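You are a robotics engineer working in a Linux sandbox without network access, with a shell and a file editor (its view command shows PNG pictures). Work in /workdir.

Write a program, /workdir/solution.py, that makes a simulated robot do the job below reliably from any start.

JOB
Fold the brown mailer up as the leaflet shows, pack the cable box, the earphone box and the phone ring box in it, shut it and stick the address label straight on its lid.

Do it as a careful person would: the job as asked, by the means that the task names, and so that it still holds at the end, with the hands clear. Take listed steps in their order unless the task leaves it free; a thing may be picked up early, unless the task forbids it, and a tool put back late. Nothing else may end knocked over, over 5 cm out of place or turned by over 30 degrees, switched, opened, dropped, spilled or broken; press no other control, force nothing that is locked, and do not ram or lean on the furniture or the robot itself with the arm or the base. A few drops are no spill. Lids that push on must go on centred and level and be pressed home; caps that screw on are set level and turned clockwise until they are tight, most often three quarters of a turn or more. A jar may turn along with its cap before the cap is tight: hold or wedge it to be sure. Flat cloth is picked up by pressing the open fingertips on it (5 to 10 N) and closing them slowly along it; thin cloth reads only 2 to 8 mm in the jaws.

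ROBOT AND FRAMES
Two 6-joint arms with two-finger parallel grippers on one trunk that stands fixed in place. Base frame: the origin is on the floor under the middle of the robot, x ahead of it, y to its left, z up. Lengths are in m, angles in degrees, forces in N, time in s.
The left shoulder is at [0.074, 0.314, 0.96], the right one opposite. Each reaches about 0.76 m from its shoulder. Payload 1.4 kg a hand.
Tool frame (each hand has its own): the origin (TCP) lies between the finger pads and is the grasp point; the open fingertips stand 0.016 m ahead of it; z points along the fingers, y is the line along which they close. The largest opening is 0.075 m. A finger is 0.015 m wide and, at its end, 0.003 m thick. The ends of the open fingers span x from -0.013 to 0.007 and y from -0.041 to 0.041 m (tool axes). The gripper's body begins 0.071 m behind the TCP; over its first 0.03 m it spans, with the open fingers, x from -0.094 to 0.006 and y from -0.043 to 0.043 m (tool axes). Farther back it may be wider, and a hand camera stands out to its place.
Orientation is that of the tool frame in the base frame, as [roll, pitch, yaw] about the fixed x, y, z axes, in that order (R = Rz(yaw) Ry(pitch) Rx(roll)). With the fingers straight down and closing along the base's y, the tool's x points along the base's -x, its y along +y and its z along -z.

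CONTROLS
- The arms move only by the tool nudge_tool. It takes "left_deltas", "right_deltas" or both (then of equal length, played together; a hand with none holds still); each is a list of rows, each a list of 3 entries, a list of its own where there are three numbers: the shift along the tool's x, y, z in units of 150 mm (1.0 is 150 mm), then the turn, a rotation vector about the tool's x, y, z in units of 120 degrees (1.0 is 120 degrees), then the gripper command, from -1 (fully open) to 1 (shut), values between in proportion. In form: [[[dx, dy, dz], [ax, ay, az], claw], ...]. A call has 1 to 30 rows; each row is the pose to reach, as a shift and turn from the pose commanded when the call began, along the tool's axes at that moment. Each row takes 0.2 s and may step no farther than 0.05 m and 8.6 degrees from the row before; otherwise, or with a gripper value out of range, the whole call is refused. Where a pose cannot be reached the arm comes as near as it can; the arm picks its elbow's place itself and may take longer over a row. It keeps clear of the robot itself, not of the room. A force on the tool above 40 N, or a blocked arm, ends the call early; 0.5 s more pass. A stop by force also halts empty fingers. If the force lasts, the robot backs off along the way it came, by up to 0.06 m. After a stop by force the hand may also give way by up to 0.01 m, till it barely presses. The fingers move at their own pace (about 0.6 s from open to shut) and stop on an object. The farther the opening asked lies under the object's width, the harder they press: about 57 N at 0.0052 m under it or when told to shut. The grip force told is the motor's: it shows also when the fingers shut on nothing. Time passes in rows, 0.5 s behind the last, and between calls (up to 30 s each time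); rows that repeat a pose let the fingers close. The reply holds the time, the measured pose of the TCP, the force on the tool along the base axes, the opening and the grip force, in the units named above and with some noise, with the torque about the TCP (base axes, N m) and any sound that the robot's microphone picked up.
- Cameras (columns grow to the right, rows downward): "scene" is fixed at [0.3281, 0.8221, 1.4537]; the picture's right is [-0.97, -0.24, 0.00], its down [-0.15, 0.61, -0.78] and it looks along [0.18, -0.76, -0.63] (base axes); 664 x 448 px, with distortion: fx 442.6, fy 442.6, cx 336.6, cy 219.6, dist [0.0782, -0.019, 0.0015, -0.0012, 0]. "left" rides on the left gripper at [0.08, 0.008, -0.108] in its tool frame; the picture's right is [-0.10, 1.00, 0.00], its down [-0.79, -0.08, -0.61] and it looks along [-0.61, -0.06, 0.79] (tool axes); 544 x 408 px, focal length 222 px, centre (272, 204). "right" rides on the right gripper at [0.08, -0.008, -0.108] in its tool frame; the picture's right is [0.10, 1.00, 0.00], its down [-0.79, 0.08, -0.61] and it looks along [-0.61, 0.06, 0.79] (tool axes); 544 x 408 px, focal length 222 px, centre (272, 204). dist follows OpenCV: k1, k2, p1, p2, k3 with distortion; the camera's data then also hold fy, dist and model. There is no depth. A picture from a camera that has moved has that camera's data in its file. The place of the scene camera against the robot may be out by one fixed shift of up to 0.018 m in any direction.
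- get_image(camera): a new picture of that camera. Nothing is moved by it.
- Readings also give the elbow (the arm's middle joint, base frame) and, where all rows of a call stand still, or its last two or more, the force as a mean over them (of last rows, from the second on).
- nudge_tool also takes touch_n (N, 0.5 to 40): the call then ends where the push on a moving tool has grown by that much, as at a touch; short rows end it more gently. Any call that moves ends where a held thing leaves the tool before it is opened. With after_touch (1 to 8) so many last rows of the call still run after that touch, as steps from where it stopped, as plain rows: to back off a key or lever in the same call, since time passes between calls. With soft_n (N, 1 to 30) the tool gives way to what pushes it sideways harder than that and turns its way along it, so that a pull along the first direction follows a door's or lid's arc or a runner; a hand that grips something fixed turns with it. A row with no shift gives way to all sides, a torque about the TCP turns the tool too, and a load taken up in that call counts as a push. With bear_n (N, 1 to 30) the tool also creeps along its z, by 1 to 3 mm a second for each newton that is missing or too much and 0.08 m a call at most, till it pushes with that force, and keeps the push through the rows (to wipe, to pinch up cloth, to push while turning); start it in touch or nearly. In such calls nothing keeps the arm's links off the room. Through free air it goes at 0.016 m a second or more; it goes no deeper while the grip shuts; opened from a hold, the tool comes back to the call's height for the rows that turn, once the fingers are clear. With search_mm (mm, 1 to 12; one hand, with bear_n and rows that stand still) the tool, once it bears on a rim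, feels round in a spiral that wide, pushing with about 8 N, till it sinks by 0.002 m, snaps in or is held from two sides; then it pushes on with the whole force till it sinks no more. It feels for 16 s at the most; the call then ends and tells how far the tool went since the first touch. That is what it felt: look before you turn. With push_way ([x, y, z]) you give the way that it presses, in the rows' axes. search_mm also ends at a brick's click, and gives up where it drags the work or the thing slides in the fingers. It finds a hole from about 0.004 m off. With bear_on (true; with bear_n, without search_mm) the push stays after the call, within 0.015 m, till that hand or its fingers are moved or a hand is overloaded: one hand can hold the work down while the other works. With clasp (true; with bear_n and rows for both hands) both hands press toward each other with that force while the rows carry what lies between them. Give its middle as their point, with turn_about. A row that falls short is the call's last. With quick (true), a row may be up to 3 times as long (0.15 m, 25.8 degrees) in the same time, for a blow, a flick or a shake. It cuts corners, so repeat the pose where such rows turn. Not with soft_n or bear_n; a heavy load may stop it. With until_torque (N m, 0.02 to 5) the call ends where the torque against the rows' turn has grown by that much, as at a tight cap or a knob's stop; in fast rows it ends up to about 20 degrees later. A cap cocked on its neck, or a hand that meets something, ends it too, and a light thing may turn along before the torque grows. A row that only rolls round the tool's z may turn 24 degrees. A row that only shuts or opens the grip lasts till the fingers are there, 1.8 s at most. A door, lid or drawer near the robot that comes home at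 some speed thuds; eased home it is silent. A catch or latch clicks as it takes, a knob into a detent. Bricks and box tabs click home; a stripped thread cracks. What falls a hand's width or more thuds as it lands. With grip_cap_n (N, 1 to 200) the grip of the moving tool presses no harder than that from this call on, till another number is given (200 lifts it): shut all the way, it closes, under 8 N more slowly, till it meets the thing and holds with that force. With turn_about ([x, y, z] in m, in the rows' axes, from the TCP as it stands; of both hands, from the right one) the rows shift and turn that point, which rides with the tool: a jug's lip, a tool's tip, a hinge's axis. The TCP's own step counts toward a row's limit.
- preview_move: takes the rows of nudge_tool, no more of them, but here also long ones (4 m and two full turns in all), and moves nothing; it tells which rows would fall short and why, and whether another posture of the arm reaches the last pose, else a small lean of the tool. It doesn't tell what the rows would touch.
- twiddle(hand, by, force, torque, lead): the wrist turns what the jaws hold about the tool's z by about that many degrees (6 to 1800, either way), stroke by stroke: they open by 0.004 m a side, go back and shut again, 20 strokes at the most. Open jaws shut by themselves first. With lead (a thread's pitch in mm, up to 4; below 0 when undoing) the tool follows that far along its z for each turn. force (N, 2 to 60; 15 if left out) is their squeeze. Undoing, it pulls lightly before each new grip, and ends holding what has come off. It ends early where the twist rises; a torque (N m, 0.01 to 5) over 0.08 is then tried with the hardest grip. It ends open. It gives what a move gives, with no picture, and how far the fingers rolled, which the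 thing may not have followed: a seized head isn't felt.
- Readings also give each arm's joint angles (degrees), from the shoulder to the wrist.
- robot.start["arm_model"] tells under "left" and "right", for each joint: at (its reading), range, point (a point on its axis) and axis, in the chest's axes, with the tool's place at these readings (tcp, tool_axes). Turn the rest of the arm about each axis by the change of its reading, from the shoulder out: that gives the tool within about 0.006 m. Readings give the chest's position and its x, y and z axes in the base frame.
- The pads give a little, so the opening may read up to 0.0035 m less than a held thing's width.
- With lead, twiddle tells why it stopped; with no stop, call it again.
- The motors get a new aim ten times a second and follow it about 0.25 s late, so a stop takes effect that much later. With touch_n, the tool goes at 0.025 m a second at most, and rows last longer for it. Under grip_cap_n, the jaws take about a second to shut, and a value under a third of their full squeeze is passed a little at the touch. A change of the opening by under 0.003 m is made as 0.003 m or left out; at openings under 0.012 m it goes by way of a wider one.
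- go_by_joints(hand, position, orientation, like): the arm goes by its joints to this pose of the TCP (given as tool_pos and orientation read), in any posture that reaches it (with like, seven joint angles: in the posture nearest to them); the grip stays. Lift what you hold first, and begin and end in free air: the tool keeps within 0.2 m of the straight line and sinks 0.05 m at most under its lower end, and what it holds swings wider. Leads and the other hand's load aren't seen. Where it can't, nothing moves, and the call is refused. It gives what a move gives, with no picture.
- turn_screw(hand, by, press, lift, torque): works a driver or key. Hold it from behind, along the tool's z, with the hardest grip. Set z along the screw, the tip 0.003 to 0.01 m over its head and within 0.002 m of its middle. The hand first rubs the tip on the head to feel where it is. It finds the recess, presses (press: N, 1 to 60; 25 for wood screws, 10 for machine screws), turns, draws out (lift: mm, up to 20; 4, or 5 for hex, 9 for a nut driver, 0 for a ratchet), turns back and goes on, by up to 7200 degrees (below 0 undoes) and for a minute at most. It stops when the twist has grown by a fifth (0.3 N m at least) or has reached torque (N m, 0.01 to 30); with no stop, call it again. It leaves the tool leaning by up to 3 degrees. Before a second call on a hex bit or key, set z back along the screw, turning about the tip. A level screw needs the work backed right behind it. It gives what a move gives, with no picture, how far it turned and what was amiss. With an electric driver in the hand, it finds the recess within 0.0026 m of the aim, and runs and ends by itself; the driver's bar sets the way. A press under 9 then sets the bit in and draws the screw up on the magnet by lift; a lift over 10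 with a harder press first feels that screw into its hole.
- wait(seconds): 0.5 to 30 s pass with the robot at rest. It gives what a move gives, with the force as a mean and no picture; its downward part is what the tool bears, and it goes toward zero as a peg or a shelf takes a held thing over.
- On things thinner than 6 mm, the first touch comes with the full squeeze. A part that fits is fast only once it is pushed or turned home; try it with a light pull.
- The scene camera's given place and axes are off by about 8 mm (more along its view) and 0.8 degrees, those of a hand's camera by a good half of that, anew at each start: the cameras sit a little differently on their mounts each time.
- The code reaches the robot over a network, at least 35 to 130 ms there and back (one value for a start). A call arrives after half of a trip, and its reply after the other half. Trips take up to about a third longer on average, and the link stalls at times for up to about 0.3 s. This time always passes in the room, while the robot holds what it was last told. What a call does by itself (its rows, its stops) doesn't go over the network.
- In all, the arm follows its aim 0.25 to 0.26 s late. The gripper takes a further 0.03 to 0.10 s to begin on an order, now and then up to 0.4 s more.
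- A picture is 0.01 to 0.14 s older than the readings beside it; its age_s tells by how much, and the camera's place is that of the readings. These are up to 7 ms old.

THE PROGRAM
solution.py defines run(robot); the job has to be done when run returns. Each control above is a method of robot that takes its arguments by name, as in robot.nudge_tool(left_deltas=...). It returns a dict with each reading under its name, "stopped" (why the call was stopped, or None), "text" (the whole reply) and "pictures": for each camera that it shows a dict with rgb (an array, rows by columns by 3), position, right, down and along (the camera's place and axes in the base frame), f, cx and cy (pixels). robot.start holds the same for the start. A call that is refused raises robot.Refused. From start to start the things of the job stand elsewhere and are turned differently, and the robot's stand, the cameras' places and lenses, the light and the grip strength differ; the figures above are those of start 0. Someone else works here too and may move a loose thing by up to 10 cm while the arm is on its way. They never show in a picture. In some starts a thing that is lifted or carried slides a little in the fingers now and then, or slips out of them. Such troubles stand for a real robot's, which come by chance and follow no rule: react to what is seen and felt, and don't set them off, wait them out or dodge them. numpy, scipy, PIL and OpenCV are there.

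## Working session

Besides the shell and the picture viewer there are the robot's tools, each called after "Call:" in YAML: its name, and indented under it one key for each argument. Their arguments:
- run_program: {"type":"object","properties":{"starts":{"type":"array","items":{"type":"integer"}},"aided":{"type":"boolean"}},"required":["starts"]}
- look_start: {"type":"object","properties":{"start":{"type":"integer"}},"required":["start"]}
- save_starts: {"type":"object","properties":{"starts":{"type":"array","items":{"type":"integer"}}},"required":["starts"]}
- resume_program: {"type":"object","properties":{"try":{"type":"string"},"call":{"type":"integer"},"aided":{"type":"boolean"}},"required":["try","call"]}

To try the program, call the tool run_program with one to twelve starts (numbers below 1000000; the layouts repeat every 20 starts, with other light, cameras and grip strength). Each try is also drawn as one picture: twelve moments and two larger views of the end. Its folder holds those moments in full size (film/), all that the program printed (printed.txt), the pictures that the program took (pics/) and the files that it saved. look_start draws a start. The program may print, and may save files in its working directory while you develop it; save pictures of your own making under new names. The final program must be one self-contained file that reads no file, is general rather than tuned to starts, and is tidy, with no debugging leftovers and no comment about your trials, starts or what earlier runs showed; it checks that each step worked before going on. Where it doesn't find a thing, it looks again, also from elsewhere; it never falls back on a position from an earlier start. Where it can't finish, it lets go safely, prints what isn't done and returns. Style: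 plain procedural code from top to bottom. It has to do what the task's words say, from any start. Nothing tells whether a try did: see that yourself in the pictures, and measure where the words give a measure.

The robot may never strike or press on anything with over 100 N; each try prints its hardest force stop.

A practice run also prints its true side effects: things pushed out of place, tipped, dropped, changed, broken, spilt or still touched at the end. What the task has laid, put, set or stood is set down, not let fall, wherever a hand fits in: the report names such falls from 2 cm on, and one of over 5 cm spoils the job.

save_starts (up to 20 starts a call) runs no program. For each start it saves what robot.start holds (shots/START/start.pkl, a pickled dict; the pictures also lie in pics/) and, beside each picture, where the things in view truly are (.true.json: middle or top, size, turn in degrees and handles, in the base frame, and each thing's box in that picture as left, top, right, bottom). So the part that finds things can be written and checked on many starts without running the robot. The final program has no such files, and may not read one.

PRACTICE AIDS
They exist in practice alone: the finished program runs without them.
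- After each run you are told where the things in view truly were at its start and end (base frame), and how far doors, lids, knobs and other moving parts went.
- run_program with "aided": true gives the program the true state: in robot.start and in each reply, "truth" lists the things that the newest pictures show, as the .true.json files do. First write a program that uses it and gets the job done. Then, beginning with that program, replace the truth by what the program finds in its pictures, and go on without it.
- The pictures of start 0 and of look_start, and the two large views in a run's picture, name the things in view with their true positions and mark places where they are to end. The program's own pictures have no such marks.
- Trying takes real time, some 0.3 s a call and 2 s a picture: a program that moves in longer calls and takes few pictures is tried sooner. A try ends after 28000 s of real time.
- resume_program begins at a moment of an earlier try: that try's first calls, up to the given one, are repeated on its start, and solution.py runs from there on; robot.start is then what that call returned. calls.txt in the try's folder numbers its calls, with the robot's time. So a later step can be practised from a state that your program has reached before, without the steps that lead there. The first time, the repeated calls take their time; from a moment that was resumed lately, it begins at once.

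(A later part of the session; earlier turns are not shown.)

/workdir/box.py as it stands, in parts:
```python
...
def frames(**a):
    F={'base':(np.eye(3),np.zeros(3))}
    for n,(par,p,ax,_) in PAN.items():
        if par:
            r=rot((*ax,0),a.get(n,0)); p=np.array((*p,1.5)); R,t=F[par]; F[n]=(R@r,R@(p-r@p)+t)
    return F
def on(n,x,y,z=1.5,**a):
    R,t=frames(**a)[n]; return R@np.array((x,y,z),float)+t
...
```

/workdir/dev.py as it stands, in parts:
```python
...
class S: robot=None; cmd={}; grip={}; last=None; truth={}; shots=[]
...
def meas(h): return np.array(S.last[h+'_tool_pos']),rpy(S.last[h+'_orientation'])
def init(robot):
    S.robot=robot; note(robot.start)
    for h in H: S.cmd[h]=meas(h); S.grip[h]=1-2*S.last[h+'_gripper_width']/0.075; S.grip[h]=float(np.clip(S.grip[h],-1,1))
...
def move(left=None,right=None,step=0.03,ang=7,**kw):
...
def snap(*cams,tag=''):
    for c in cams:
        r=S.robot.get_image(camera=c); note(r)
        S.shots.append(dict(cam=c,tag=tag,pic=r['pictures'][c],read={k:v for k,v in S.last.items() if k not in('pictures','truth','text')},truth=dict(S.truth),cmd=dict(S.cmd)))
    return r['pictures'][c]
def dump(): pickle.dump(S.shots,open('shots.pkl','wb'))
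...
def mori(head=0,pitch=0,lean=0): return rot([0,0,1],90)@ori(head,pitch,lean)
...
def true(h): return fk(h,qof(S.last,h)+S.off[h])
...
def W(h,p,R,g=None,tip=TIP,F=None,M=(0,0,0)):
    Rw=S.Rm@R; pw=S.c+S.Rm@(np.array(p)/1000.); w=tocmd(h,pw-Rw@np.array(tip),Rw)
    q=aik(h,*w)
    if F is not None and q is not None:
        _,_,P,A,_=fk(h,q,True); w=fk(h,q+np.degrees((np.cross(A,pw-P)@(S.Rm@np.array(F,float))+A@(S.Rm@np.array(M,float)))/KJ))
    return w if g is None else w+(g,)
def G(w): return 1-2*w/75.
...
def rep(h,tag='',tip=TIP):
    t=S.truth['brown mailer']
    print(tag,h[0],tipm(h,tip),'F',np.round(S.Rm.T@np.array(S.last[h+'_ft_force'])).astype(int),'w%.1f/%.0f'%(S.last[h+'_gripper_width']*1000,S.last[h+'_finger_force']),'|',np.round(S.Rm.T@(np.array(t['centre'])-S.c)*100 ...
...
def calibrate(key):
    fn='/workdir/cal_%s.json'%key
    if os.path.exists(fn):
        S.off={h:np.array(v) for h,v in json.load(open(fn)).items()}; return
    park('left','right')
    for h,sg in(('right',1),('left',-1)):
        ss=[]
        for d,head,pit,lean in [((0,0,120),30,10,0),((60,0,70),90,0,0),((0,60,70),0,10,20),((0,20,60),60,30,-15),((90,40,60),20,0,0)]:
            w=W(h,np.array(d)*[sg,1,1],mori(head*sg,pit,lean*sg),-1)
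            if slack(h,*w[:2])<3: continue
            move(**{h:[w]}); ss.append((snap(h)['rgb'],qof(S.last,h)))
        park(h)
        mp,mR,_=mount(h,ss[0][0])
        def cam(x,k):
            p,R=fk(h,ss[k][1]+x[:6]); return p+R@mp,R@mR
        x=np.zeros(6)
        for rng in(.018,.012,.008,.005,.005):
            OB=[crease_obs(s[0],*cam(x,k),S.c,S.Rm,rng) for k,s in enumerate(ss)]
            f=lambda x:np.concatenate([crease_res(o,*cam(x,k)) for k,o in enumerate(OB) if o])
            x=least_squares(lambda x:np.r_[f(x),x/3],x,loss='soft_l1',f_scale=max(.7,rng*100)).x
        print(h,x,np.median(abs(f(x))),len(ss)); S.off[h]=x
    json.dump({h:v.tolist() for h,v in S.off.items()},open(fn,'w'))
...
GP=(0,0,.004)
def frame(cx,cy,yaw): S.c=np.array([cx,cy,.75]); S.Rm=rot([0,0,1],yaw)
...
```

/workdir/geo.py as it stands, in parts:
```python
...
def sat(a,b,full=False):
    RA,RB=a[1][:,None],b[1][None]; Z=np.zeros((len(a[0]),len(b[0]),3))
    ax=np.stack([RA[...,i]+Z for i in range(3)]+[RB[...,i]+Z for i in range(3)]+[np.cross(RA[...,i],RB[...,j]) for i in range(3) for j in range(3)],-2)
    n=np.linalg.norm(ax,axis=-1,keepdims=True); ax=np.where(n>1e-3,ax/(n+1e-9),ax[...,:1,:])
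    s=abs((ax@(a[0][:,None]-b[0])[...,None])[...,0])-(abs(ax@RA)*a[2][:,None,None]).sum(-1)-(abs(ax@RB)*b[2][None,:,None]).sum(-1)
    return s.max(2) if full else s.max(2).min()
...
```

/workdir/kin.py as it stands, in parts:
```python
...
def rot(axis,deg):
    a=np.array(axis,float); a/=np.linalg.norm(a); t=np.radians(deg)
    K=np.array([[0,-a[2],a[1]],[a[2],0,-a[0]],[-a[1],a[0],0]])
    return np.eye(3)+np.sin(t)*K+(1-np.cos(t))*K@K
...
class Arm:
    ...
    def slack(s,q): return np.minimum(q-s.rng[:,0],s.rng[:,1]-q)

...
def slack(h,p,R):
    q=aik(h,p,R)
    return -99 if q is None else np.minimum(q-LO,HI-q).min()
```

Call:
run_program:
  starts: [7]
  aided: true

```text
start 7: the program ran to its end; ended at 54 s after 47 calls; force stops 0; side effects: ob box is still touched; picture: runs/027_start7/film.png
truly, at the start (base frame, m): brown mailer middle [0.306, 0.012, 0.751], turned -93.0 degrees; cable box middle [0.475, 0.304, 0.762], turned -140.0 degrees; brown mailer inside top [0.31, 0.011, 0.753], turned -93.0 degrees; earphone box middle [0.428, 0.366, 0.762], turned -148.0 degrees; phone ring box middle [0.381, 0.428, 0.762], turned -137.0 degrees; address label middle [0.411, -0.315, 0.825], turned -90.0 degrees; brown mailer right front ear middle [0.223, -0.092, 0.751], turned to -0.0 degrees (shut 90.0, open 0.0); brown mailer front wall middle [0.226, 0.015, 0.751], turned to 0.0 degrees (shut 90.0, open 0.0); brown mailer right outer wall middle [0.301, -0.106, 0.751], turned to -0.0 degrees (shut 90.0, open 0.0); brown mailer right wall top middle [0.3, -0.138, 0.751], turned to -0.0 degrees (shut 90.0, open 0.0); brown mailer right back ear middle [0.381, -0.099, 0.751], turned to 0.0 degrees (shut 90.0, open 0.0);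 brown mailer back wall middle [0.387, 0.008, 0.751], turned to -0.0 degrees (shut 90.0, open 0.0); brown mailer right inner wall middle [0.298, -0.17, 0.751], turned to -0.0 degrees (shut 90.0, open 0.0); brown mailer left front ear middle [0.232, 0.122, 0.751], turned to -0.0 degrees (shut 90.0, open 0.0); brown mailer left outer wall middle [0.312, 0.129, 0.751], turned to -0.0 degrees (shut 90.0, open 0.0); brown mailer left back ear middle [0.39, 0.115, 0.751], turned to 0.0 degrees (shut 90.0, open 0.0)
truly, at the end (base frame, m): brown mailer middle [0.306, 0.012, 0.751], turned -93.0 degrees; cable box middle [0.475, 0.304, 0.762], turned -140.0 degrees; brown mailer inside top [0.31, 0.011, 0.753], turned -93.0 degrees; earphone box middle [0.428, 0.366, 0.762], turned -148.0 degrees; phone ring box middle [0.381, 0.428, 0.762], turned -137.0 degrees; address label middle [0.411, -0.315, 0.825], turned -90.0 degrees; brown mailer front wall middle [0.226, 0.015, 0.752], turned to 0.0 degrees (shut 90.0, open 0.0); brown mailer right front ear middle [0.223, -0.092, 0.752], turned to 0.0 degrees (shut 90.0, open 0.0); brown mailer right outer wall middle [0.301, -0.106, 0.752], turned to 0.0 degrees (shut 90.0, open 0.0); brown mailer left back ear middle [0.39, 0.115, 0.752], turned to 0.0 degrees (shut 90.0, open 0.0); brown mailer right wall top middle [0.3, -0.138, 0.752], turned to -0.0 degrees (shut 90.0, open 0.0); brown mailer left outer wall middle [0.312, 0.129, 0.752], turned to -0.0 degrees (shut 90.0, open 0.0); brown mailer back wall middle [0.387, 0.008, 0.751], turned to -0.0 degrees (shut 90.0, open 0.0); brown mailer left wall top middle [0.313, 0.161, 0.752], turned to -0.0 degrees (shut 90.0, open 0.0); brown mailer left lid wing middle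 [0.47, 0.102, 0.753], turned to 3.2 degrees (shut 90.0, open 0.0); brown mailer right back ear middle [0.381, -0.099, 0.752], turned to 0.1 degrees (shut 90.0, open 0.0)
truly, parts that move: brown mailer right front ear turns from 90 (shut) to 0 (open) degrees: -0 at the start, -0 to -0 on the way, 0 at the end; brown mailer front wall turns from 90 (shut) to 0 (open) degrees: 0 at the start, 0 to 0 on the way, 0 at the end; brown mailer right outer wall turns from 90 (shut) to 0 (open) degrees: -0 at the start, -0 to -0 on the way, 0 at the end; brown mailer right wall top turns from 90 (shut) to 0 (open) degrees: -0 at the start, -0 to -0 on the way, -0 at the end; brown mailer right back ear turns from 90 (shut) to 0 (open) degrees: 0 at the start, 0 to 0.1 on the way, 0.1 at the end; brown mailer back wall turns from 90 (shut) to 0 (open) degrees: -0 at the start, -0 to -0 on the way, -0 at the end; brown mailer right inner wall turns from 90 (shut) to 0 (open) degrees: -0 at the start, -0 to -0 on the way, -0 at the end; brown mailer left front ear turns from 90 (shut) to 0 (open) degrees: -0 at the start, -0 to -0 on the way, -0 at the end
ED None
55 l [-117.   168.8   15.3] F [-7 -1  0] w60.6/4 | [0 0 2] -93.0 0 | lwing=14
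   extra: {'left hand out of reach, approached as far as the arm can': 'row 1 (row 1: the arm would meet the other arm; short by 0.007 m and 7.0 degrees)'}
STOPPED None
off l [-98.  173.1  44.4] F [1 1 0] w60.0/0 | [0 0 2] -93.0 0 | lwing=3
   extra: {'right hand out of reach, approached as far as the arm can': "row 4 (row 4: the arm would meet the robot's body; short by 0.006 m and 1.0 degrees)"}
STOPPED None
pin r [ 49.6 -33.9   4.5] F [-1 -2 14] w0.0/38 | [0 0 1] -93.0 0 | lwing=3
   extra: {'right hand out of reach, approached as far as the arm can': "row 1 (row 1: the arm would meet the robot's body; short by 0.028 m and 5.0 degrees)"}
STOPPED None
low l [-94.1 171.6  12.4] F [-1 -4  1] w30.0/0 | [0 0 1] -93.0 0 | lwing=3
in l [-62.8 169.3  11.6] F [ 0  2 -1] w30.0/0 | [0 0 1] -93.0 0 | lwing=3
mid l [-55.4 168.6  29. ] F [0 2 0] w12.0/0 | [0 0 1] -93.0 0 | lwing=3
grip l [-54.5 169.1  29.9] F [ 0 -2  0] w0.0/26 | [0 0 1] -93.0 0 | lwing=3
(15, 45, 0) l [-55.6 156.7  65.7] F [ 0 -1  0] w0.0/27 | [0 0 1] -93.0 0 | lwing=3
(30, 45, 0) l [-59.2 138.5  88. ] F [ 0  2 -2] w0.0/27 | [0 0 1] -93.0 0 | lwing=3
(60, 35, 0) l [-67.3  87.6 113.6] F [1 0 0] w0.0/26 | [0 0 1] -93.0 0 | lwing=3
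(80, 20, 0) l [-73.6  53.8 120. ] F [1 0 1] w0.0/26 | [0 0 1] -93.0 0 | lwing=3?
(80, 0, 0) l [-73.1  67.  118. ] F [ 2 -1 -2] w0.0/26 | [0 0 1] -93.0 0 | lwing=3?
!! slack left -22.84555663883728 [   3.8522   59.7207   76.8142  109.1084   16.5413 -140.8456]
   extra: {'left hand out of reach, approached as far as the arm can': 'row 1 (row 1: joint 5 at its end (1 is at the shoulder); short by 0.003 m and 4.0 degrees)'}
STOPPED None
(80, -15, 0) l [-72.6  66.3 117.7] F [ 1 -1 -2] w0.0/26 | [0 0 1] -93.0 0 | lwing=3?
   extra: {'left hand out of reach, approached as far as the arm can': 'row 1 (row 1: joint 5 at its end (1 is at the shoulder); short by 0.009 m and 2.0 degrees)'}
STOPPED None
(80, 0, 0) l [-74.8  66.7 116.7] F [ 0 -1 -1] w0.0/26 | [0 0 1] -93.0 0 | lwing=3?
   extra: {'left hand out of reach, approached as far as the arm can': 'row 1 (row 1: joint 5 at its end (1 is at the shoulder); short by 0.01 m and 4.0 degrees)'}
STOPPED None
(90, 0, -20) l [-75.1  65.7 116.6] F [ 1  0 -1] w0.0/26 | [0 0 1] -93.0 0 | lwing=3?
(100, 0, -45) l [-107.7   68.2  104.4] F [ 0 -1  0] w0.0/26 | [0 0 1] -93.0 0 | lwing=3
open l [-108.6   74.6  104.8] F [1 0 0] w49.8/0 | [0 0 1] -93.0 0 | lwing=3
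```

```bash
cd /workdir; cat > solution.py <<'E'
import sys,itertools; sys.path.insert(0,'/workdir')
from dev import *
def run(robot):
    init(robot); frame(.42,-.037,-96); calibrate('10'); h='right'
    move(right=[W(h,(105,85,45),mori(0,5,20),G(50),GP),W(h,(85,85,33),mori(0,0,0),G(40),GP)]); rep(h,'pre',GP)
    move(right=[W(h,(85,85,33),mori(0,0,0),1,GP)]*3,grip_cap_n=12); rep(h,'grip',GP)
    for b,pt in((15,8),(30,15),(45,22),(60,30),(75,35),(90,38)):
        n=box.frames(bw=b)['bw'][0][:,2]
        move(right=[W(h,box.on('rbe',118,85,bw=b,rbe=90),mori(0,pt,0),1,GP,F=n*3)],step=.008); snap('scene'); rep(h,b,GP)
    move(right=[W(h,box.on('rbe',118,85,bw=b,rbe=90),mori(0,pt,0),G(40),GP)]*4); snap('scene'); rep(h,'open',GP)
    move(right=[W(h,(85,-20,110),mori(0,pt,0),G(40),GP)]); move(right=[W(h,(85,-20,110),mori(0,pt,0),1,GP)]*3);snap('scene','right'); rep(h,'away',GP)
    dump()
E
```

```text
(no output)
```

Call:
resume_program:
  try: "025_start10"
  call: 25
  aided: true

```text
start 10: the program ran to its end; ended at 89 s after 20 calls; force stops 0; side effects: ob box is still touched; picture: runs/028_start10/film.png
truly, at the start (base frame, m): brown mailer middle [0.42, -0.037, 0.751], turned -96.0 degrees; cable box middle [0.519, 0.364, 0.762], turned 41.0 degrees; brown mailer inside top [0.424, -0.037, 0.753], turned -96.0 degrees; earphone box middle [0.568, 0.303, 0.762], turned 33.0 degrees; phone ring box middle [0.616, 0.242, 0.762], turned 44.0 degrees; address label middle [0.511, -0.415, 0.825], turned -90.0 degrees; brown mailer right front ear middle [0.33, -0.135, 0.751], turned to -0.0 degrees (shut 90.0, open 0.0); brown mailer front wall middle [0.34, -0.028, 0.751], turned to 0.0 degrees (shut 90.0, open 0.0);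 brown mailer right outer wall middle [0.407, -0.153, 0.751], turned to -0.0 degrees (shut 90.0, open 0.0); brown mailer right wall top middle [0.404, -0.185, 0.751], turned to -0.0 degrees (shut 90.0, open 0.0); brown mailer right inner wall middle [0.4, -0.217, 0.751], turned to -0.0 degrees (shut 90.0, open 0.0); brown mailer left front ear middle [0.353, 0.079, 0.751], turned to -0.0 degrees (shut 90.0, open 0.0); brown mailer right back ear middle [0.487, -0.152, 0.751], turned to 0.0 degrees (shut 90.0, open 0.0); brown mailer back wall middle [0.5, -0.045, 0.751], turned to -0.0 degrees (shut 90.0, open 0.0); brown mailer left outer wall middle [0.433, 0.08, 0.751], turned to -0.0 degrees (shut 90.0, open 0.0); brown mailer left wall top middle [0.436, 0.112, 0.751], turned to -0.0 degrees (shut 90.0, open 0.0)
truly, at the end (base frame, m): brown mailer middle [0.411, -0.039, 0.751], turned -101.0 degrees; cable box middle [0.519, 0.364, 0.762], turned 41.0 degrees; brown mailer inside top [0.415, -0.04, 0.753], turned -101.0 degrees; earphone box middle [0.568, 0.303, 0.762], turned 33.0 degrees; phone ring box middle [0.616, 0.242, 0.762], turned 44.0 degrees; address label middle [0.511, -0.415, 0.825], turned -90.0 degrees; brown mailer left outer wall middle [0.434, 0.076, 0.752], turned to 0.9 degrees (shut 90.0, open 0.0); brown mailer left back ear middle [0.509, 0.051, 0.758], turned to 0.0 degrees (shut 90.0, open 0.0); brown mailer left wall top middle [0.441, 0.108, 0.752], turned to -0.0 degrees (shut 90.0, open 0.0); brown mailer back wall middle [0.49, -0.055, 0.758], turned to 12.8 degrees (shut 90.0, open 0.0); brown mailer left front ear middle [0.355, 0.081, 0.752], turned to 1.1 degrees (shut 90.0, open 0.0); brown mailer left inner wall middle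 [0.447, 0.138, 0.753], turned to -0.0 degrees (shut 90.0, open 0.0); brown mailer front wall middle [0.333, -0.024, 0.752], turned to 0.0 degrees (shut 90.0, open 0.0); brown mailer right outer wall middle [0.389, -0.155, 0.752], turned to -0.0 degrees (shut 90.0, open 0.0); brown mailer right back ear middle [0.465, -0.151, 0.775], turned to 50.8 degrees (shut 90.0, open 0.0); brown mailer right wall top middle [0.382, -0.186, 0.752], turned to 0.0 degrees (shut 90.0, open 0.0)
truly, parts that move: brown mailer right front ear turns from 90 (shut) to 0 (open) degrees: -0 at the start, -0 to -0 on the way, -0 at the end; brown mailer front wall turns from 90 (shut) to 0 (open) degrees: 0 at the start, 0 to 0 on the way, 0 at the end; brown mailer right outer wall turns from 90 (shut) to 0 (open) degrees: -0 at the start, -0 to -0 on the way, -0 at the end; brown mailer right wall top turns from 90 (shut) to 0 (open) degrees: -0 at the start, -0 to -0 on the way, 0 at the end; brown mailer right inner wall turns from 90 (shut) to 0 (open) degrees: -0 at the start, -0 to -0 on the way, -0 at the end; brown mailer left front ear turns from 90 (shut) to 0 (open) degrees: -0 at the start, -0 to 1.1 on the way, 1.1 at the end; brown mailer right back ear turns from 90 (shut) to 0 (open) degrees: 0 at the start, 0 to 89.4 on the way, 50.8 at the end; brown mailer back wall turns from 90 (shut) to 0 (open) degrees: -0 at the start, -0 to 40.6 on the way, 12.8 at the end
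pre r [88.6 89.9 42.5] F [0 2 0] w40.0/0 | [0 0 1] -96.0 0 | rbe=59
grip r [85.2 87.2 35.9] F [ 1 -1  0] w2.5/15 | [1 0 1] -96.0 0 | rbe=89
15 r [85.4 81.1 43.2] F [-2  5 -4] w2.5/15 | [1 0 2] -96.0 0 | bw=9 rbe=88
30 r [87.4 71.2 48. ] F [ 0  3 -2] w2.5/15 | [ 2 -2  3] -98.0 1 | bw=16 lfe=1 low=1 rbe=88
45 r [90.4 59.6 50.2] F [ 1  4 -3] w2.5/15 | [ 3 -5  3] -99.0 1 | bw=23 lfe=1 low=1 rbe=88
60 r [92.2 47.9 49.7] F [ 1  4 -2] w2.8/16 | [ 4 -7  2] -100.0 0 | bw=31 lfe=1 low=1 rbe=89
75 r [93.  40.2 49.6] F [2 4 3] w2.8/16 | [ 3 -8  1] -101.0 0 | bw=37 lfe=1 low=1 rbe=88
90 r [92.2 36.5 49.5] F [3 4 6] w2.8/16 | [ 3 -9  1] -101.0 0 | bw=41 lfe=1 low=1 rbe=89
open r [87.  25.6 44.2] F [1 0 0] w39.8/0 | [ 3 -9  1] -101.0 0 | bw=13 lfe=1 low=1 rbe=74
away r [ 85.4 -19.2 112. ] F [ 0 -1 -1] w0.0/46 | [ 3 -9  1] -101.0 0 | bw=13 lfe=1 low=1 rbe=51
```

```bash
cd /workdir; tail -14 runs/028_start10/calls.txt | tr '\n' ';'; cat > solution.py <<'E'
import sys,itertools; sys.path.insert(0,'/workdir')
from dev import *
def run(robot):
    init(robot); frame(.411,-.039,-101); calibrate('10'); h='left'
    p,R=meas(h); move(left=[(p+[0,0,.12],R)]); S.cmd[h]=meas(h); rep(h,'up')
    O=mori(-60,35,0); n=box.frames(bw=38)['bw'][0][:,2]; p=box.on('lid',-40,195,3,bw=38)
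    move(left=[W(h,(-60,60,170),O,1),W(h,p+25*n,O,1)]); rep(h,'over')
    for d in(0,20,40,60,80):
        move(left=[W(h,p-d*n,O,1)],step=.01); snap('scene'); rep(h,d)
    move(left=[W(h,p+25*n,O,1)]); snap('scene','left'); rep(h,'off')
    dump()
E
```

```text
32 78.6 s nudge_tool;33 78.7 s get_image;34 79.9 s nudge_tool;35 80.0 s get_image;36 81.2 s nudge_tool;37 81.3 s get_image;38 82.6 s nudge_tool;39 82.7 s get_image;40 84.1 s nudge_tool;41 84.2 s get_image;42 85.4 s nudge_tool;43 88.8 s nudge_tool;44 88.9 s get_image;45 89.0 s get_image;
```

Call:
resume_program:
  try: "028_start10"
  call: 39
  aided: true

```text
start 10: the program ran to its end; ended at 93 s after 15 calls; force stops 0; side effects: ob box right back ear is still touched; picture: runs/029_start10/film.png
truly, at the start (base frame, m): brown mailer middle [0.42, -0.037, 0.751], turned -96.0 degrees; cable box middle [0.519, 0.364, 0.762], turned 41.0 degrees; brown mailer inside top [0.424, -0.037, 0.753], turned -96.0 degrees; earphone box middle [0.568, 0.303, 0.762], turned 33.0 degrees; phone ring box middle [0.616, 0.242, 0.762], turned 44.0 degrees; address label middle [0.511, -0.415, 0.825], turned -90.0 degrees; brown mailer right front ear middle [0.33, -0.135, 0.751], turned to -0.0 degrees (shut 90.0, open 0.0); brown mailer front wall middle [0.34, -0.028, 0.751], turned to 0.0 degrees (shut 90.0, open 0.0); brown mailer right outer wall middle [0.407, -0.153, 0.751], turned to -0.0 degrees (shut 90.0, open 0.0); brown mailer right wall top middle [0.404, -0.185, 0.751], turned to -0.0 degrees (shut 90.0, open 0.0); brown mailer right inner wall middle [0.4, -0.217, 0.751], turned to -0.0 degrees (shut 90.0, open 0.0); brown mailer left front ear middle [0.353, 0.079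, 0.751], turned to -0.0 degrees (shut 90.0, open 0.0); brown mailer right back ear middle [0.487, -0.152, 0.751], turned to 0.0 degrees (shut 90.0, open 0.0); brown mailer back wall middle [0.5, -0.045, 0.751], turned to -0.0 degrees (shut 90.0, open 0.0); brown mailer left outer wall middle [0.433, 0.08, 0.751], turned to -0.0 degrees (shut 90.0, open 0.0); brown mailer left wall top middle [0.436, 0.112, 0.751], turned to -0.0 degrees (shut 90.0, open 0.0)
truly, at the end (base frame, m): brown mailer middle [0.394, -0.029, 0.751], turned -97.0 degrees; cable box middle [0.519, 0.364, 0.762], turned 41.0 degrees; brown mailer inside top [0.398, -0.029, 0.753], turned -97.0 degrees; earphone box middle [0.568, 0.303, 0.762], turned 33.0 degrees; phone ring box middle [0.616, 0.242, 0.762], turned 44.0 degrees; address label middle [0.511, -0.415, 0.825], turned -90.0 degrees; brown mailer right back ear middle [0.444, -0.121, 0.786], turned to 88.7 degrees (shut 90.0, open 0.0); brown mailer tuck flap middle [0.593, -0.054, 0.858], turned to -0.0 degrees (shut 90.0, open 0.0); brown mailer lid middle [0.532, -0.046, 0.814], turned to -0.1 degrees (shut 90.0, open 0.0); brown mailer right lid wing middle [0.52, -0.143, 0.814], turned to 0.0 degrees (shut 90.0, open 0.0); brown mailer right outer wall middle [0.379, -0.145, 0.752], turned to 0.0 degrees (shut 90.0, open 0.0); brown mailer left lid wing middle [0.545, 0.051, 0.814], turned to 0.0 degrees (shut 90.0, open 0.0); brown mailer back wall middle [0.469, -0.038, 0.768], turned to 35.6 degrees (shut 90.0, open 0.0); brown mailer right wall top middle [0.375, -0.177, 0.752], turned to 0.0 degrees (shut 90.0, open 0.0); brown mailer right inner wall middle [0.371, -0.209, 0.752], turned to 0.0 degrees (shut 90.0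, open 0.0); brown mailer right front ear middle [0.302, -0.125, 0.752], turned to 0.0 degrees (shut 90.0, open 0.0)
truly, parts that move: brown mailer right front ear turns from 90 (shut) to 0 (open) degrees: -0 at the start, -0 to -0 on the way, 0 at the end; brown mailer front wall turns from 90 (shut) to 0 (open) degrees: 0 at the start, 0 to 0 on the way, 0 at the end; brown mailer right outer wall turns from 90 (shut) to 0 (open) degrees: -0 at the start, -0 to -0 on the way, 0 at the end; brown mailer right wall top turns from 90 (shut) to 0 (open) degrees: -0 at the start, -0 to -0 on the way, 0 at the end; brown mailer right inner wall turns from 90 (shut) to 0 (open) degrees: -0 at the start, -0 to -0 on the way, 0 at the end; brown mailer left front ear turns from 90 (shut) to 0 (open) degrees: -0 at the start, -0 to 1.1 on the way, 1 at the end; brown mailer right back ear turns from 90 (shut) to 0 (open) degrees: 0 at the start, 0 to 89.4 on the way, 88.7 at the end; brown mailer back wall turns from 90 (shut) to 0 (open) degrees: -0 at the start, -0 to 40.6 on the way, 35.6 at the end
up l [-87.4 -65.   23.6] F [0 1 0] w0.0/46 | [ -6 -17   1] -97.0 0 | bw=36 lfe=1 rbe=89
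over l [-40.1 152.2 118.7] F [0 0 0] w0.0/46 | [ -7 -19   1] -97.0 0 | bw=36 lfe=1? rbe=89
!! no ik left [ 0.5763 -0.0223  0.8541]
!! slack left -99 None
   extra: {'left hand out of reach, approached as far as the arm can': "row 1 (row 1: the arm can't take that pose from this posture; short by 0.008 m and 0.0 degrees)"}
STOPPED None
0 l [-40.2 152.6 118. ] F [0 0 0] w0.0/46 | [ -7 -19   1] -97.0 0 | bw=36 lfe=1? rbe=89
!! no ik left [ 0.5884 -0.0246  0.8384]
!! slack left -99 None
   extra: {'left hand out of reach, approached as far as the arm can': "row 2 (row 2: the arm can't take that pose from this posture; short by 0.012 m and 0.0 degrees)"}
STOPPED None
20 l [-41.8 153.5 109.7] F [1 0 1] w0.0/46 | [ -7 -19   1] -97.0 0 | bw=36 lfe=1? rbe=89
!! no ik left [ 0.6005 -0.027   0.8226]
!! slack left -99 None
   extra: {'left hand out of reach, approached as far as the arm can': "row 1 (row 1: the arm can't take that pose from this posture; short by 0.005 m and 0.0 degrees)"}
STOPPED None
40 l [-42.4 153.9 100.1] F [0 1 0] w0.0/46 | [ -7 -19   1] -97.0 0 | bw=36 lfe=1? rbe=89
!! no ik left [ 0.6126 -0.0293  0.8069]
!! slack left -99 None
   extra: {'left hand out of reach, approached as far as the arm can': "row 1 (row 1: the arm can't take that pose from this posture; short by 0.008 m and 0.0 degrees)"}
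STOPPED None
60 l [-42.3 154.9 100.3] F [ 0 -1  0] w0.0/45 | [ -7 -19   1] -97.0 0 | bw=36 lfe=1? rbe=89
!! no ik left [ 0.6246 -0.0317  0.7911]
!! slack left -99 None
   extra: {'left hand out of reach, approached as far as the arm can': "row 1 (row 1: the arm can't take that pose from this posture; short by 0.007 m and 0.0 degrees)"}
STOPPED None
80 l [-42.4 156.   98.7] F [-1 -1  0] w0.0/46 | [ -7 -19   1] -97.0 0 | bw=36 lfe=1? rbe=89
off l [-42.6 148.4 101.7] F [1 1 0] w0.0/46 | [ -7 -19   1] -97.0 0 | bw=36 lfe=1? rbe=89
```

```bash
cd /workdir; tail -16 runs/029_start10/calls.txt | tr '\n' ';'; cat > solution.py <<'E'
import sys,itertools; sys.path.insert(0,'/workdir')
from dev import *
def run(robot):
    init(robot); frame(.394,-.029,-97); calibrate('10'); h='left'
    O=mori(-50,40,0); n=box.frames(bw=36)['bw'][0][:,2]; p=box.on('lwing',-112,170,3,bw=36)
    move(left=[W(h,(-112,90,130),O,1),W(h,p+25*n,O,1)]); rep(h,'over')
    for d in(0,15,30,45,60):
        move(left=[W(h,p-d*n,O,1)],step=.01); snap('scene','left'); rep(h,d)
    move(left=[W(h,p+25*n,O,1)]); snap('scene','left'); rep(h,'off')
    dump()
E
python3 -c "
from dev import *
frame(.394,-.029,-97);O=mori(-50,40,0); n=box.frames(bw=36)['bw'][0][:,2]; p=box.on('lwing',-112,170,3,bw=36)
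print([slack('left',*W('left',p-d*n,O)) for d in (0,30,60)])"
```

```text
39 82.7 s get_image;40 84.1 s nudge_tool;41 87.0 s nudge_tool;42 87.8 s nudge_tool;43 87.9 s get_image;44 88.9 s nudge_tool;45 89.0 s get_image;46 89.8 s nudge_tool;47 89.9 s get_image;48 90.8 s nudge_tool;49 90.9 s get_image;50 91.7 s nudge_tool;51 91.8 s get_image;52 92.6 s nudge_tool;53 92.7 s get_image;54 92.8 s get_image;[np.float64(65.4164595390745), np.float64(65.1543332301189), np.float64(61.50493135683746)]
```

Call:
resume_program:
  try: "029_start10"
  call: 41
  aided: true

```text
start 10: the program ran to its end; ended at 97 s after 19 calls; force stops 0; side effects: ob box right back ear is still touched; picture: runs/030_start10/film.png
truly, at the start (base frame, m): brown mailer middle [0.42, -0.037, 0.751], turned -96.0 degrees; cable box middle [0.519, 0.364, 0.762], turned 41.0 degrees; brown mailer inside top [0.424, -0.037, 0.753], turned -96.0 degrees; earphone box middle [0.568, 0.303, 0.762], turned 33.0 degrees; phone ring box middle [0.616, 0.242, 0.762], turned 44.0 degrees; address label middle [0.511, -0.415, 0.825], turned -90.0 degrees; brown mailer right front ear middle [0.33, -0.135, 0.751], turned to -0.0 degrees (shut 90.0, open 0.0); brown mailer front wall middle [0.34, -0.028, 0.751], turned to 0.0 degrees (shut 90.0, open 0.0); brown mailer right outer wall middle [0.407, -0.153, 0.751], turned to -0.0 degrees (shut 90.0, open 0.0); brown mailer right wall top middle [0.404, -0.185, 0.751], turned to -0.0 degrees (shut 90.0, open 0.0); brown mailer right inner wall middle [0.4, -0.217, 0.751], turned to -0.0 degrees (shut 90.0, open 0.0); brown mailer left front ear middle [0.353, 0.079, 0.751], turned to -0.0 degrees (shut 90.0, open 0.0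); brown mailer right back ear middle [0.487, -0.152, 0.751], turned to 0.0 degrees (shut 90.0, open 0.0); brown mailer back wall middle [0.5, -0.045, 0.751], turned to -0.0 degrees (shut 90.0, open 0.0); brown mailer left outer wall middle [0.433, 0.08, 0.751], turned to -0.0 degrees (shut 90.0, open 0.0); brown mailer left wall top middle [0.436, 0.112, 0.751], turned to -0.0 degrees (shut 90.0, open 0.0)
truly, at the end (base frame, m): brown mailer middle [0.372, -0.026, 0.752], turned -97.0 degrees; cable box middle [0.519, 0.364, 0.762], turned 41.0 degrees; brown mailer inside top [0.376, -0.027, 0.753], turned -97.0 degrees; earphone box middle [0.568, 0.303, 0.762], turned 33.0 degrees; phone ring box middle [0.616, 0.242, 0.762], turned 44.0 degrees; address label middle [0.511, -0.415, 0.825], turned -90.0 degrees; brown mailer right back ear middle [0.431, -0.12, 0.782], turned to 87.9 degrees (shut 90.0, open 0.0); brown mailer left lid wing middle [0.538, 0.051, 0.784], turned to -1.3 degrees (shut 90.0, open 0.0); brown mailer right lid wing middle [0.513, -0.143, 0.784], turned to 0.0 degrees (shut 90.0, open 0.0); brown mailer right outer wall middle [0.357, -0.143, 0.752], turned to 0.0 degrees (shut 90.0, open 0.0); brown mailer back wall middle [0.451, -0.036, 0.761], turned to 18.5 degrees (shut 90.0, open 0.0); brown mailer right wall top middle [0.353, -0.175, 0.752], turned to 0.0 degrees (shut 90.0, open 0.0); brown mailer left back ear middle [0.463, 0.07, 0.76], turned to 0.0 degrees (shut 90.0, open 0.0); brown mailer lid middle [0.525, -0.046, 0.784], turned to -1.8 degrees (shut 90.0, open 0.0); brown mailer right inner wall middle [0.349, -0.206, 0.752], turned to 0.0 degrees (shut 90.0, open 0.0); brown mailer tuck flap middle [0.597, -0.055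, 0.806], turned to -0.0 degrees (shut 90.0, open 0.0)
truly, parts that move: brown mailer right front ear turns from 90 (shut) to 0 (open) degrees: -0 at the start, -0 to -0 on the way, 0 at the end; brown mailer front wall turns from 90 (shut) to 0 (open) degrees: 0 at the start, 0 to 0 on the way, 0 at the end; brown mailer right outer wall turns from 90 (shut) to 0 (open) degrees: -0 at the start, -0 to -0 on the way, 0 at the end; brown mailer right wall top turns from 90 (shut) to 0 (open) degrees: -0 at the start, -0 to -0 on the way, 0 at the end; brown mailer right inner wall turns from 90 (shut) to 0 (open) degrees: -0 at the start, -0 to -0 on the way, 0 at the end; brown mailer left front ear turns from 90 (shut) to 0 (open) degrees: -0 at the start, -0 to 1.1 on the way, 1 at the end; brown mailer right back ear turns from 90 (shut) to 0 (open) degrees: 0 at the start, 0 to 89.4 on the way, 87.9 at the end; brown mailer back wall turns from 90 (shut) to 0 (open) degrees: -0 at the start, -0 to 40.6 on the way, 18.5 at the end
over l [-112.4  128.8   90.4] F [ 0 -1  0] w0.0/46 | [-1 -2  1] -97.0 0 | bw=34 rbe=88
0 l [-113.8  145.2   68.9] F [0 0 1] w0.0/46 | [-1 -2  1] -97.0 0 | bw=34 rbe=88
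15 l [-111.8  152.7   58. ] F [ 0 -1  1] w0.0/46 | [-2 -4  1] -98.0 0 | bw=32 lwing=-6 lid=-3 rbe=88
30 l [-109.3  160.    46.2] F [ 0 -2  1] w0.0/46 | [-4 -7  1] -100.0 0 | bw=28 lwing=-11 lid=-6 rbe=87
45 l [-109.9  168.7   35.9] F [-1 -2  1] w0.0/46 | [-6 -9  1] -101.0 0 | bw=23 lwing=-12 lid=-8 rbe=87
60 l [-109.8  176.9   25.5] F [-1 -2  2] w0.0/46 | [ -7 -11   2] -102.0 0 | bw=20 lwing=-15 lid=-9 rbe=86
off l [-117.   135.3   85.8] F [1 3 0] w0.0/46 | [  0 -22   2] -97.0 0 | bw=18 lwing=-1 lid=-2 rbe=88
```

```bash
cd /workdir; ls shots/0 shots/0/pics; cat > d6.py <<'E'
import json,glob,numpy as np,box
from kin import rot
from geo import sat
def R2(a): return rot([0,0,1],a)
def obb(c,yaw,hs): return np.array([[c[0]*1000,c[1]*1000,0]]),R2(yaw)[None],np.array([[hs[0],hs[1],500.]])
def blank(x,y,parts): 
    P=np.array(parts,float); c=np.c_[P[:,:2].mean(1),P[:,2:].mean(1),0*P[:,0]]@R2(-90).T+[x*1000,y*1000,0]
    return c,np.tile(R2(-90),(len(P),1,1)),np.c_[(P[:,1]-P[:,0])/2,(P[:,3]-P[:,2])/2,500+0*P[:,0]]
FLAT=[(-212,212,-53,53),(-132,132,-110,204),(-73,73,200,262)]; UP=[(-212,212,-53,53),(-132,132,-110,60)]
LAY={}
for s in range(20):
    T={}
    for f in glob.glob(f'shots/{s}/pics/*.true.json'):
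        for t in json.load(open(f))['things']: T[t['name']]=t
    it=[T[n]['centre'][:2] for n in('cable box','earphone box','phone ring box') if n in T]
    lab=T.get('address label'); m=T['brown mailer']
    O=[];txt=''
    if len(it)==3:
        it=np.array(it); c=it.mean(0); d=np.linalg.svd(it-c)[2][0]; a=np.degrees(np.arctan2(d[1],d[0])); O.append(obb(c,a,(125,75))); txt+='tray %.2f %.2f %4.0f'%(*c,a%180)
    if lab:
        c=np.array(lab['centre'][:2])+R2(lab['yaw'])[:2,1]*.044; O.append(obb(c,lab['yaw'],(60,60))); txt+=' lab %.2f %.3f'%tuple(lab['centre'][:2]); xe=round((lab['centre'][0]-.21)*20)/20
    out=''
    for x,P in((min(.32,xe+.11),FLAT),(.35,UP),(.39,UP)):
        ys=[y for y in np.arange(-.2,.2,.005) if all(sat(blank(x,y,P),o)>8 for o in O)]
        out+=' | x%.2f %s'%(x,'%.3f..%.3f'%(ys[0],ys[-1]) if ys else 'none')
    print(s,m['centre'][:2],m['yaw'],xe,txt,out)
E
python3 d6.py
```

```text
shots/0:
pics
start.pkl

shots/0/pics:
000_left.json
000_left.png
000_left.true.json
000_right.json
000_right.png
000_right.true.json
000_scene.json
000_scene.png
000_scene.true.json
0 [0.441, 0.009] -123.0 0.3 tray 0.51 0.38   56 lab 0.51 -0.315  | x0.32 -0.115..0.095 | x0.35 -0.200..0.080 | x0.39 -0.200..0.050
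1 [0.418, 0.043] -58.0 0.25 tray 0.41 0.38   65 lab 0.45 -0.355  | x0.32 -0.150..0.035 | x0.35 -0.200..0.020 | x0.39 -0.075..0.015
2 [0.359, 0.029] -118.0 0.25 tray 0.41 0.35   49 lab 0.46 -0.365  | x0.32 -0.165..-0.010 | x0.35 -0.200..-0.020 | x0.39 -0.085..-0.020
3 [0.43, -0.072] -104.0 0.3 tray 0.46 0.27  154 lab 0.51 -0.431  | x0.32 -0.200..0.005 | x0.35 -0.200..-0.010 | x0.39 -0.200..-0.030
4 [0.274, -0.079] -81.0 0.15 tray 0.32 0.30   67 lab 0.36 -0.415  | x0.26 -0.200..-0.055 | x0.35 -0.135..-0.065 | x0.39 -0.135..-0.065
5 [0.36, -0.032] -121.0 0.2 tray 0.43 0.36   44 lab 0.41 -0.407  | x0.31 -0.200..0.025 | x0.35 -0.125..0.000 | x0.39 -0.125..0.000
6 [0.303, 0.051] -109.0 0.15 tray 0.34 0.39   94 lab 0.36 -0.315  | x0.26 -0.115..0.040 | x0.35 -0.035..0.040 | x0.39 -0.035..0.045
7 [0.306, 0.012] -93.0 0.2 tray 0.43 0.37  127 lab 0.41 -0.315  | x0.31 -0.115..0.080 | x0.35 -0.035..0.045 | x0.39 -0.035..0.000
8 [0.29, 0.091] -91.0 0.2 tray 0.46 0.45   56 lab 0.41 -0.265  | x0.31 -0.065..0.135 | x0.35 0.015..0.110 | x0.39 0.015..0.085
9 [0.324, -0.079] -93.0 0.2 tray 0.39 0.27   92 lab 0.41 -0.415  | x0.31 -0.200..-0.080 | x0.35 -0.135..-0.080 | x0.39 -0.135..-0.080
10 [0.42, -0.037] -96.0 0.3 tray 0.57 0.30  128 lab 0.51 -0.415  | x0.32 -0.200..0.075 | x0.35 -0.200..0.195 | x0.39 -0.200..0.110
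11 [0.341, 0.075] -102.0 0.25 tray 0.43 0.42  152 lab 0.46 -0.265  | x0.32 -0.065..0.140 | x0.35 -0.200..0.125 | x0.39 0.015..0.105
12 [0.382, -0.059] -68.0 0.2 tray 0.42 0.32   58 lab 0.41 -0.415  | x0.31 -0.200..-0.020 | x0.35 -0.135..-0.045 | x0.39 -0.135..-0.050
13 [0.286, -0.081] -104.0 0.15 tray 0.40 0.32  143 lab 0.36 -0.415  | x0.26 -0.200..0.040 | x0.35 -0.135..0.000 | x0.39 -0.135..-0.030
14 [0.242, -0.047] -73.0 0.15 tray 0.40 0.30   14 lab 0.36 -0.365  | x0.26 -0.165..-0.020 | x0.35 -0.085..-0.020 | x0.39 -0.085..-0.010
15 [0.249, -0.083] -104.0 0.15 tray 0.31 0.22  167 lab 0.36 -0.465  | x0.26 -0.200..-0.085 | x0.35 -0.180..-0.105 | x0.39 -0.180..-0.105
16 [0.361, -0.014] -67.0 0.25 tray 0.49 0.31  166 lab 0.45 -0.407  | x0.32 -0.200..0.045 | x0.35 -0.200..0.035 | x0.39 -0.135..0.025
17 [0.415, 0.028] -111.0 0.25 tray 0.45 0.38   33 lab 0.46 -0.365  | x0.32 -0.165..0.045 | x0.35 -0.200..0.025 | x0.39 -0.085..0.025
18 [0.229, -0.068] -92.0 0.15 tray 0.39 0.34   96 lab 0.36 -0.365  | x0.26 -0.165..0.065 | x0.35 -0.085..-0.015 | x0.39 -0.085..-0.015
19 [0.311, 0.054] -80.0 0.2 tray 0.41 0.42   62 lab 0.41 -0.354  | x0.31 -0.150..0.080 | x0.35 -0.070..0.060 | x0.39 -0.070..0.050
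```

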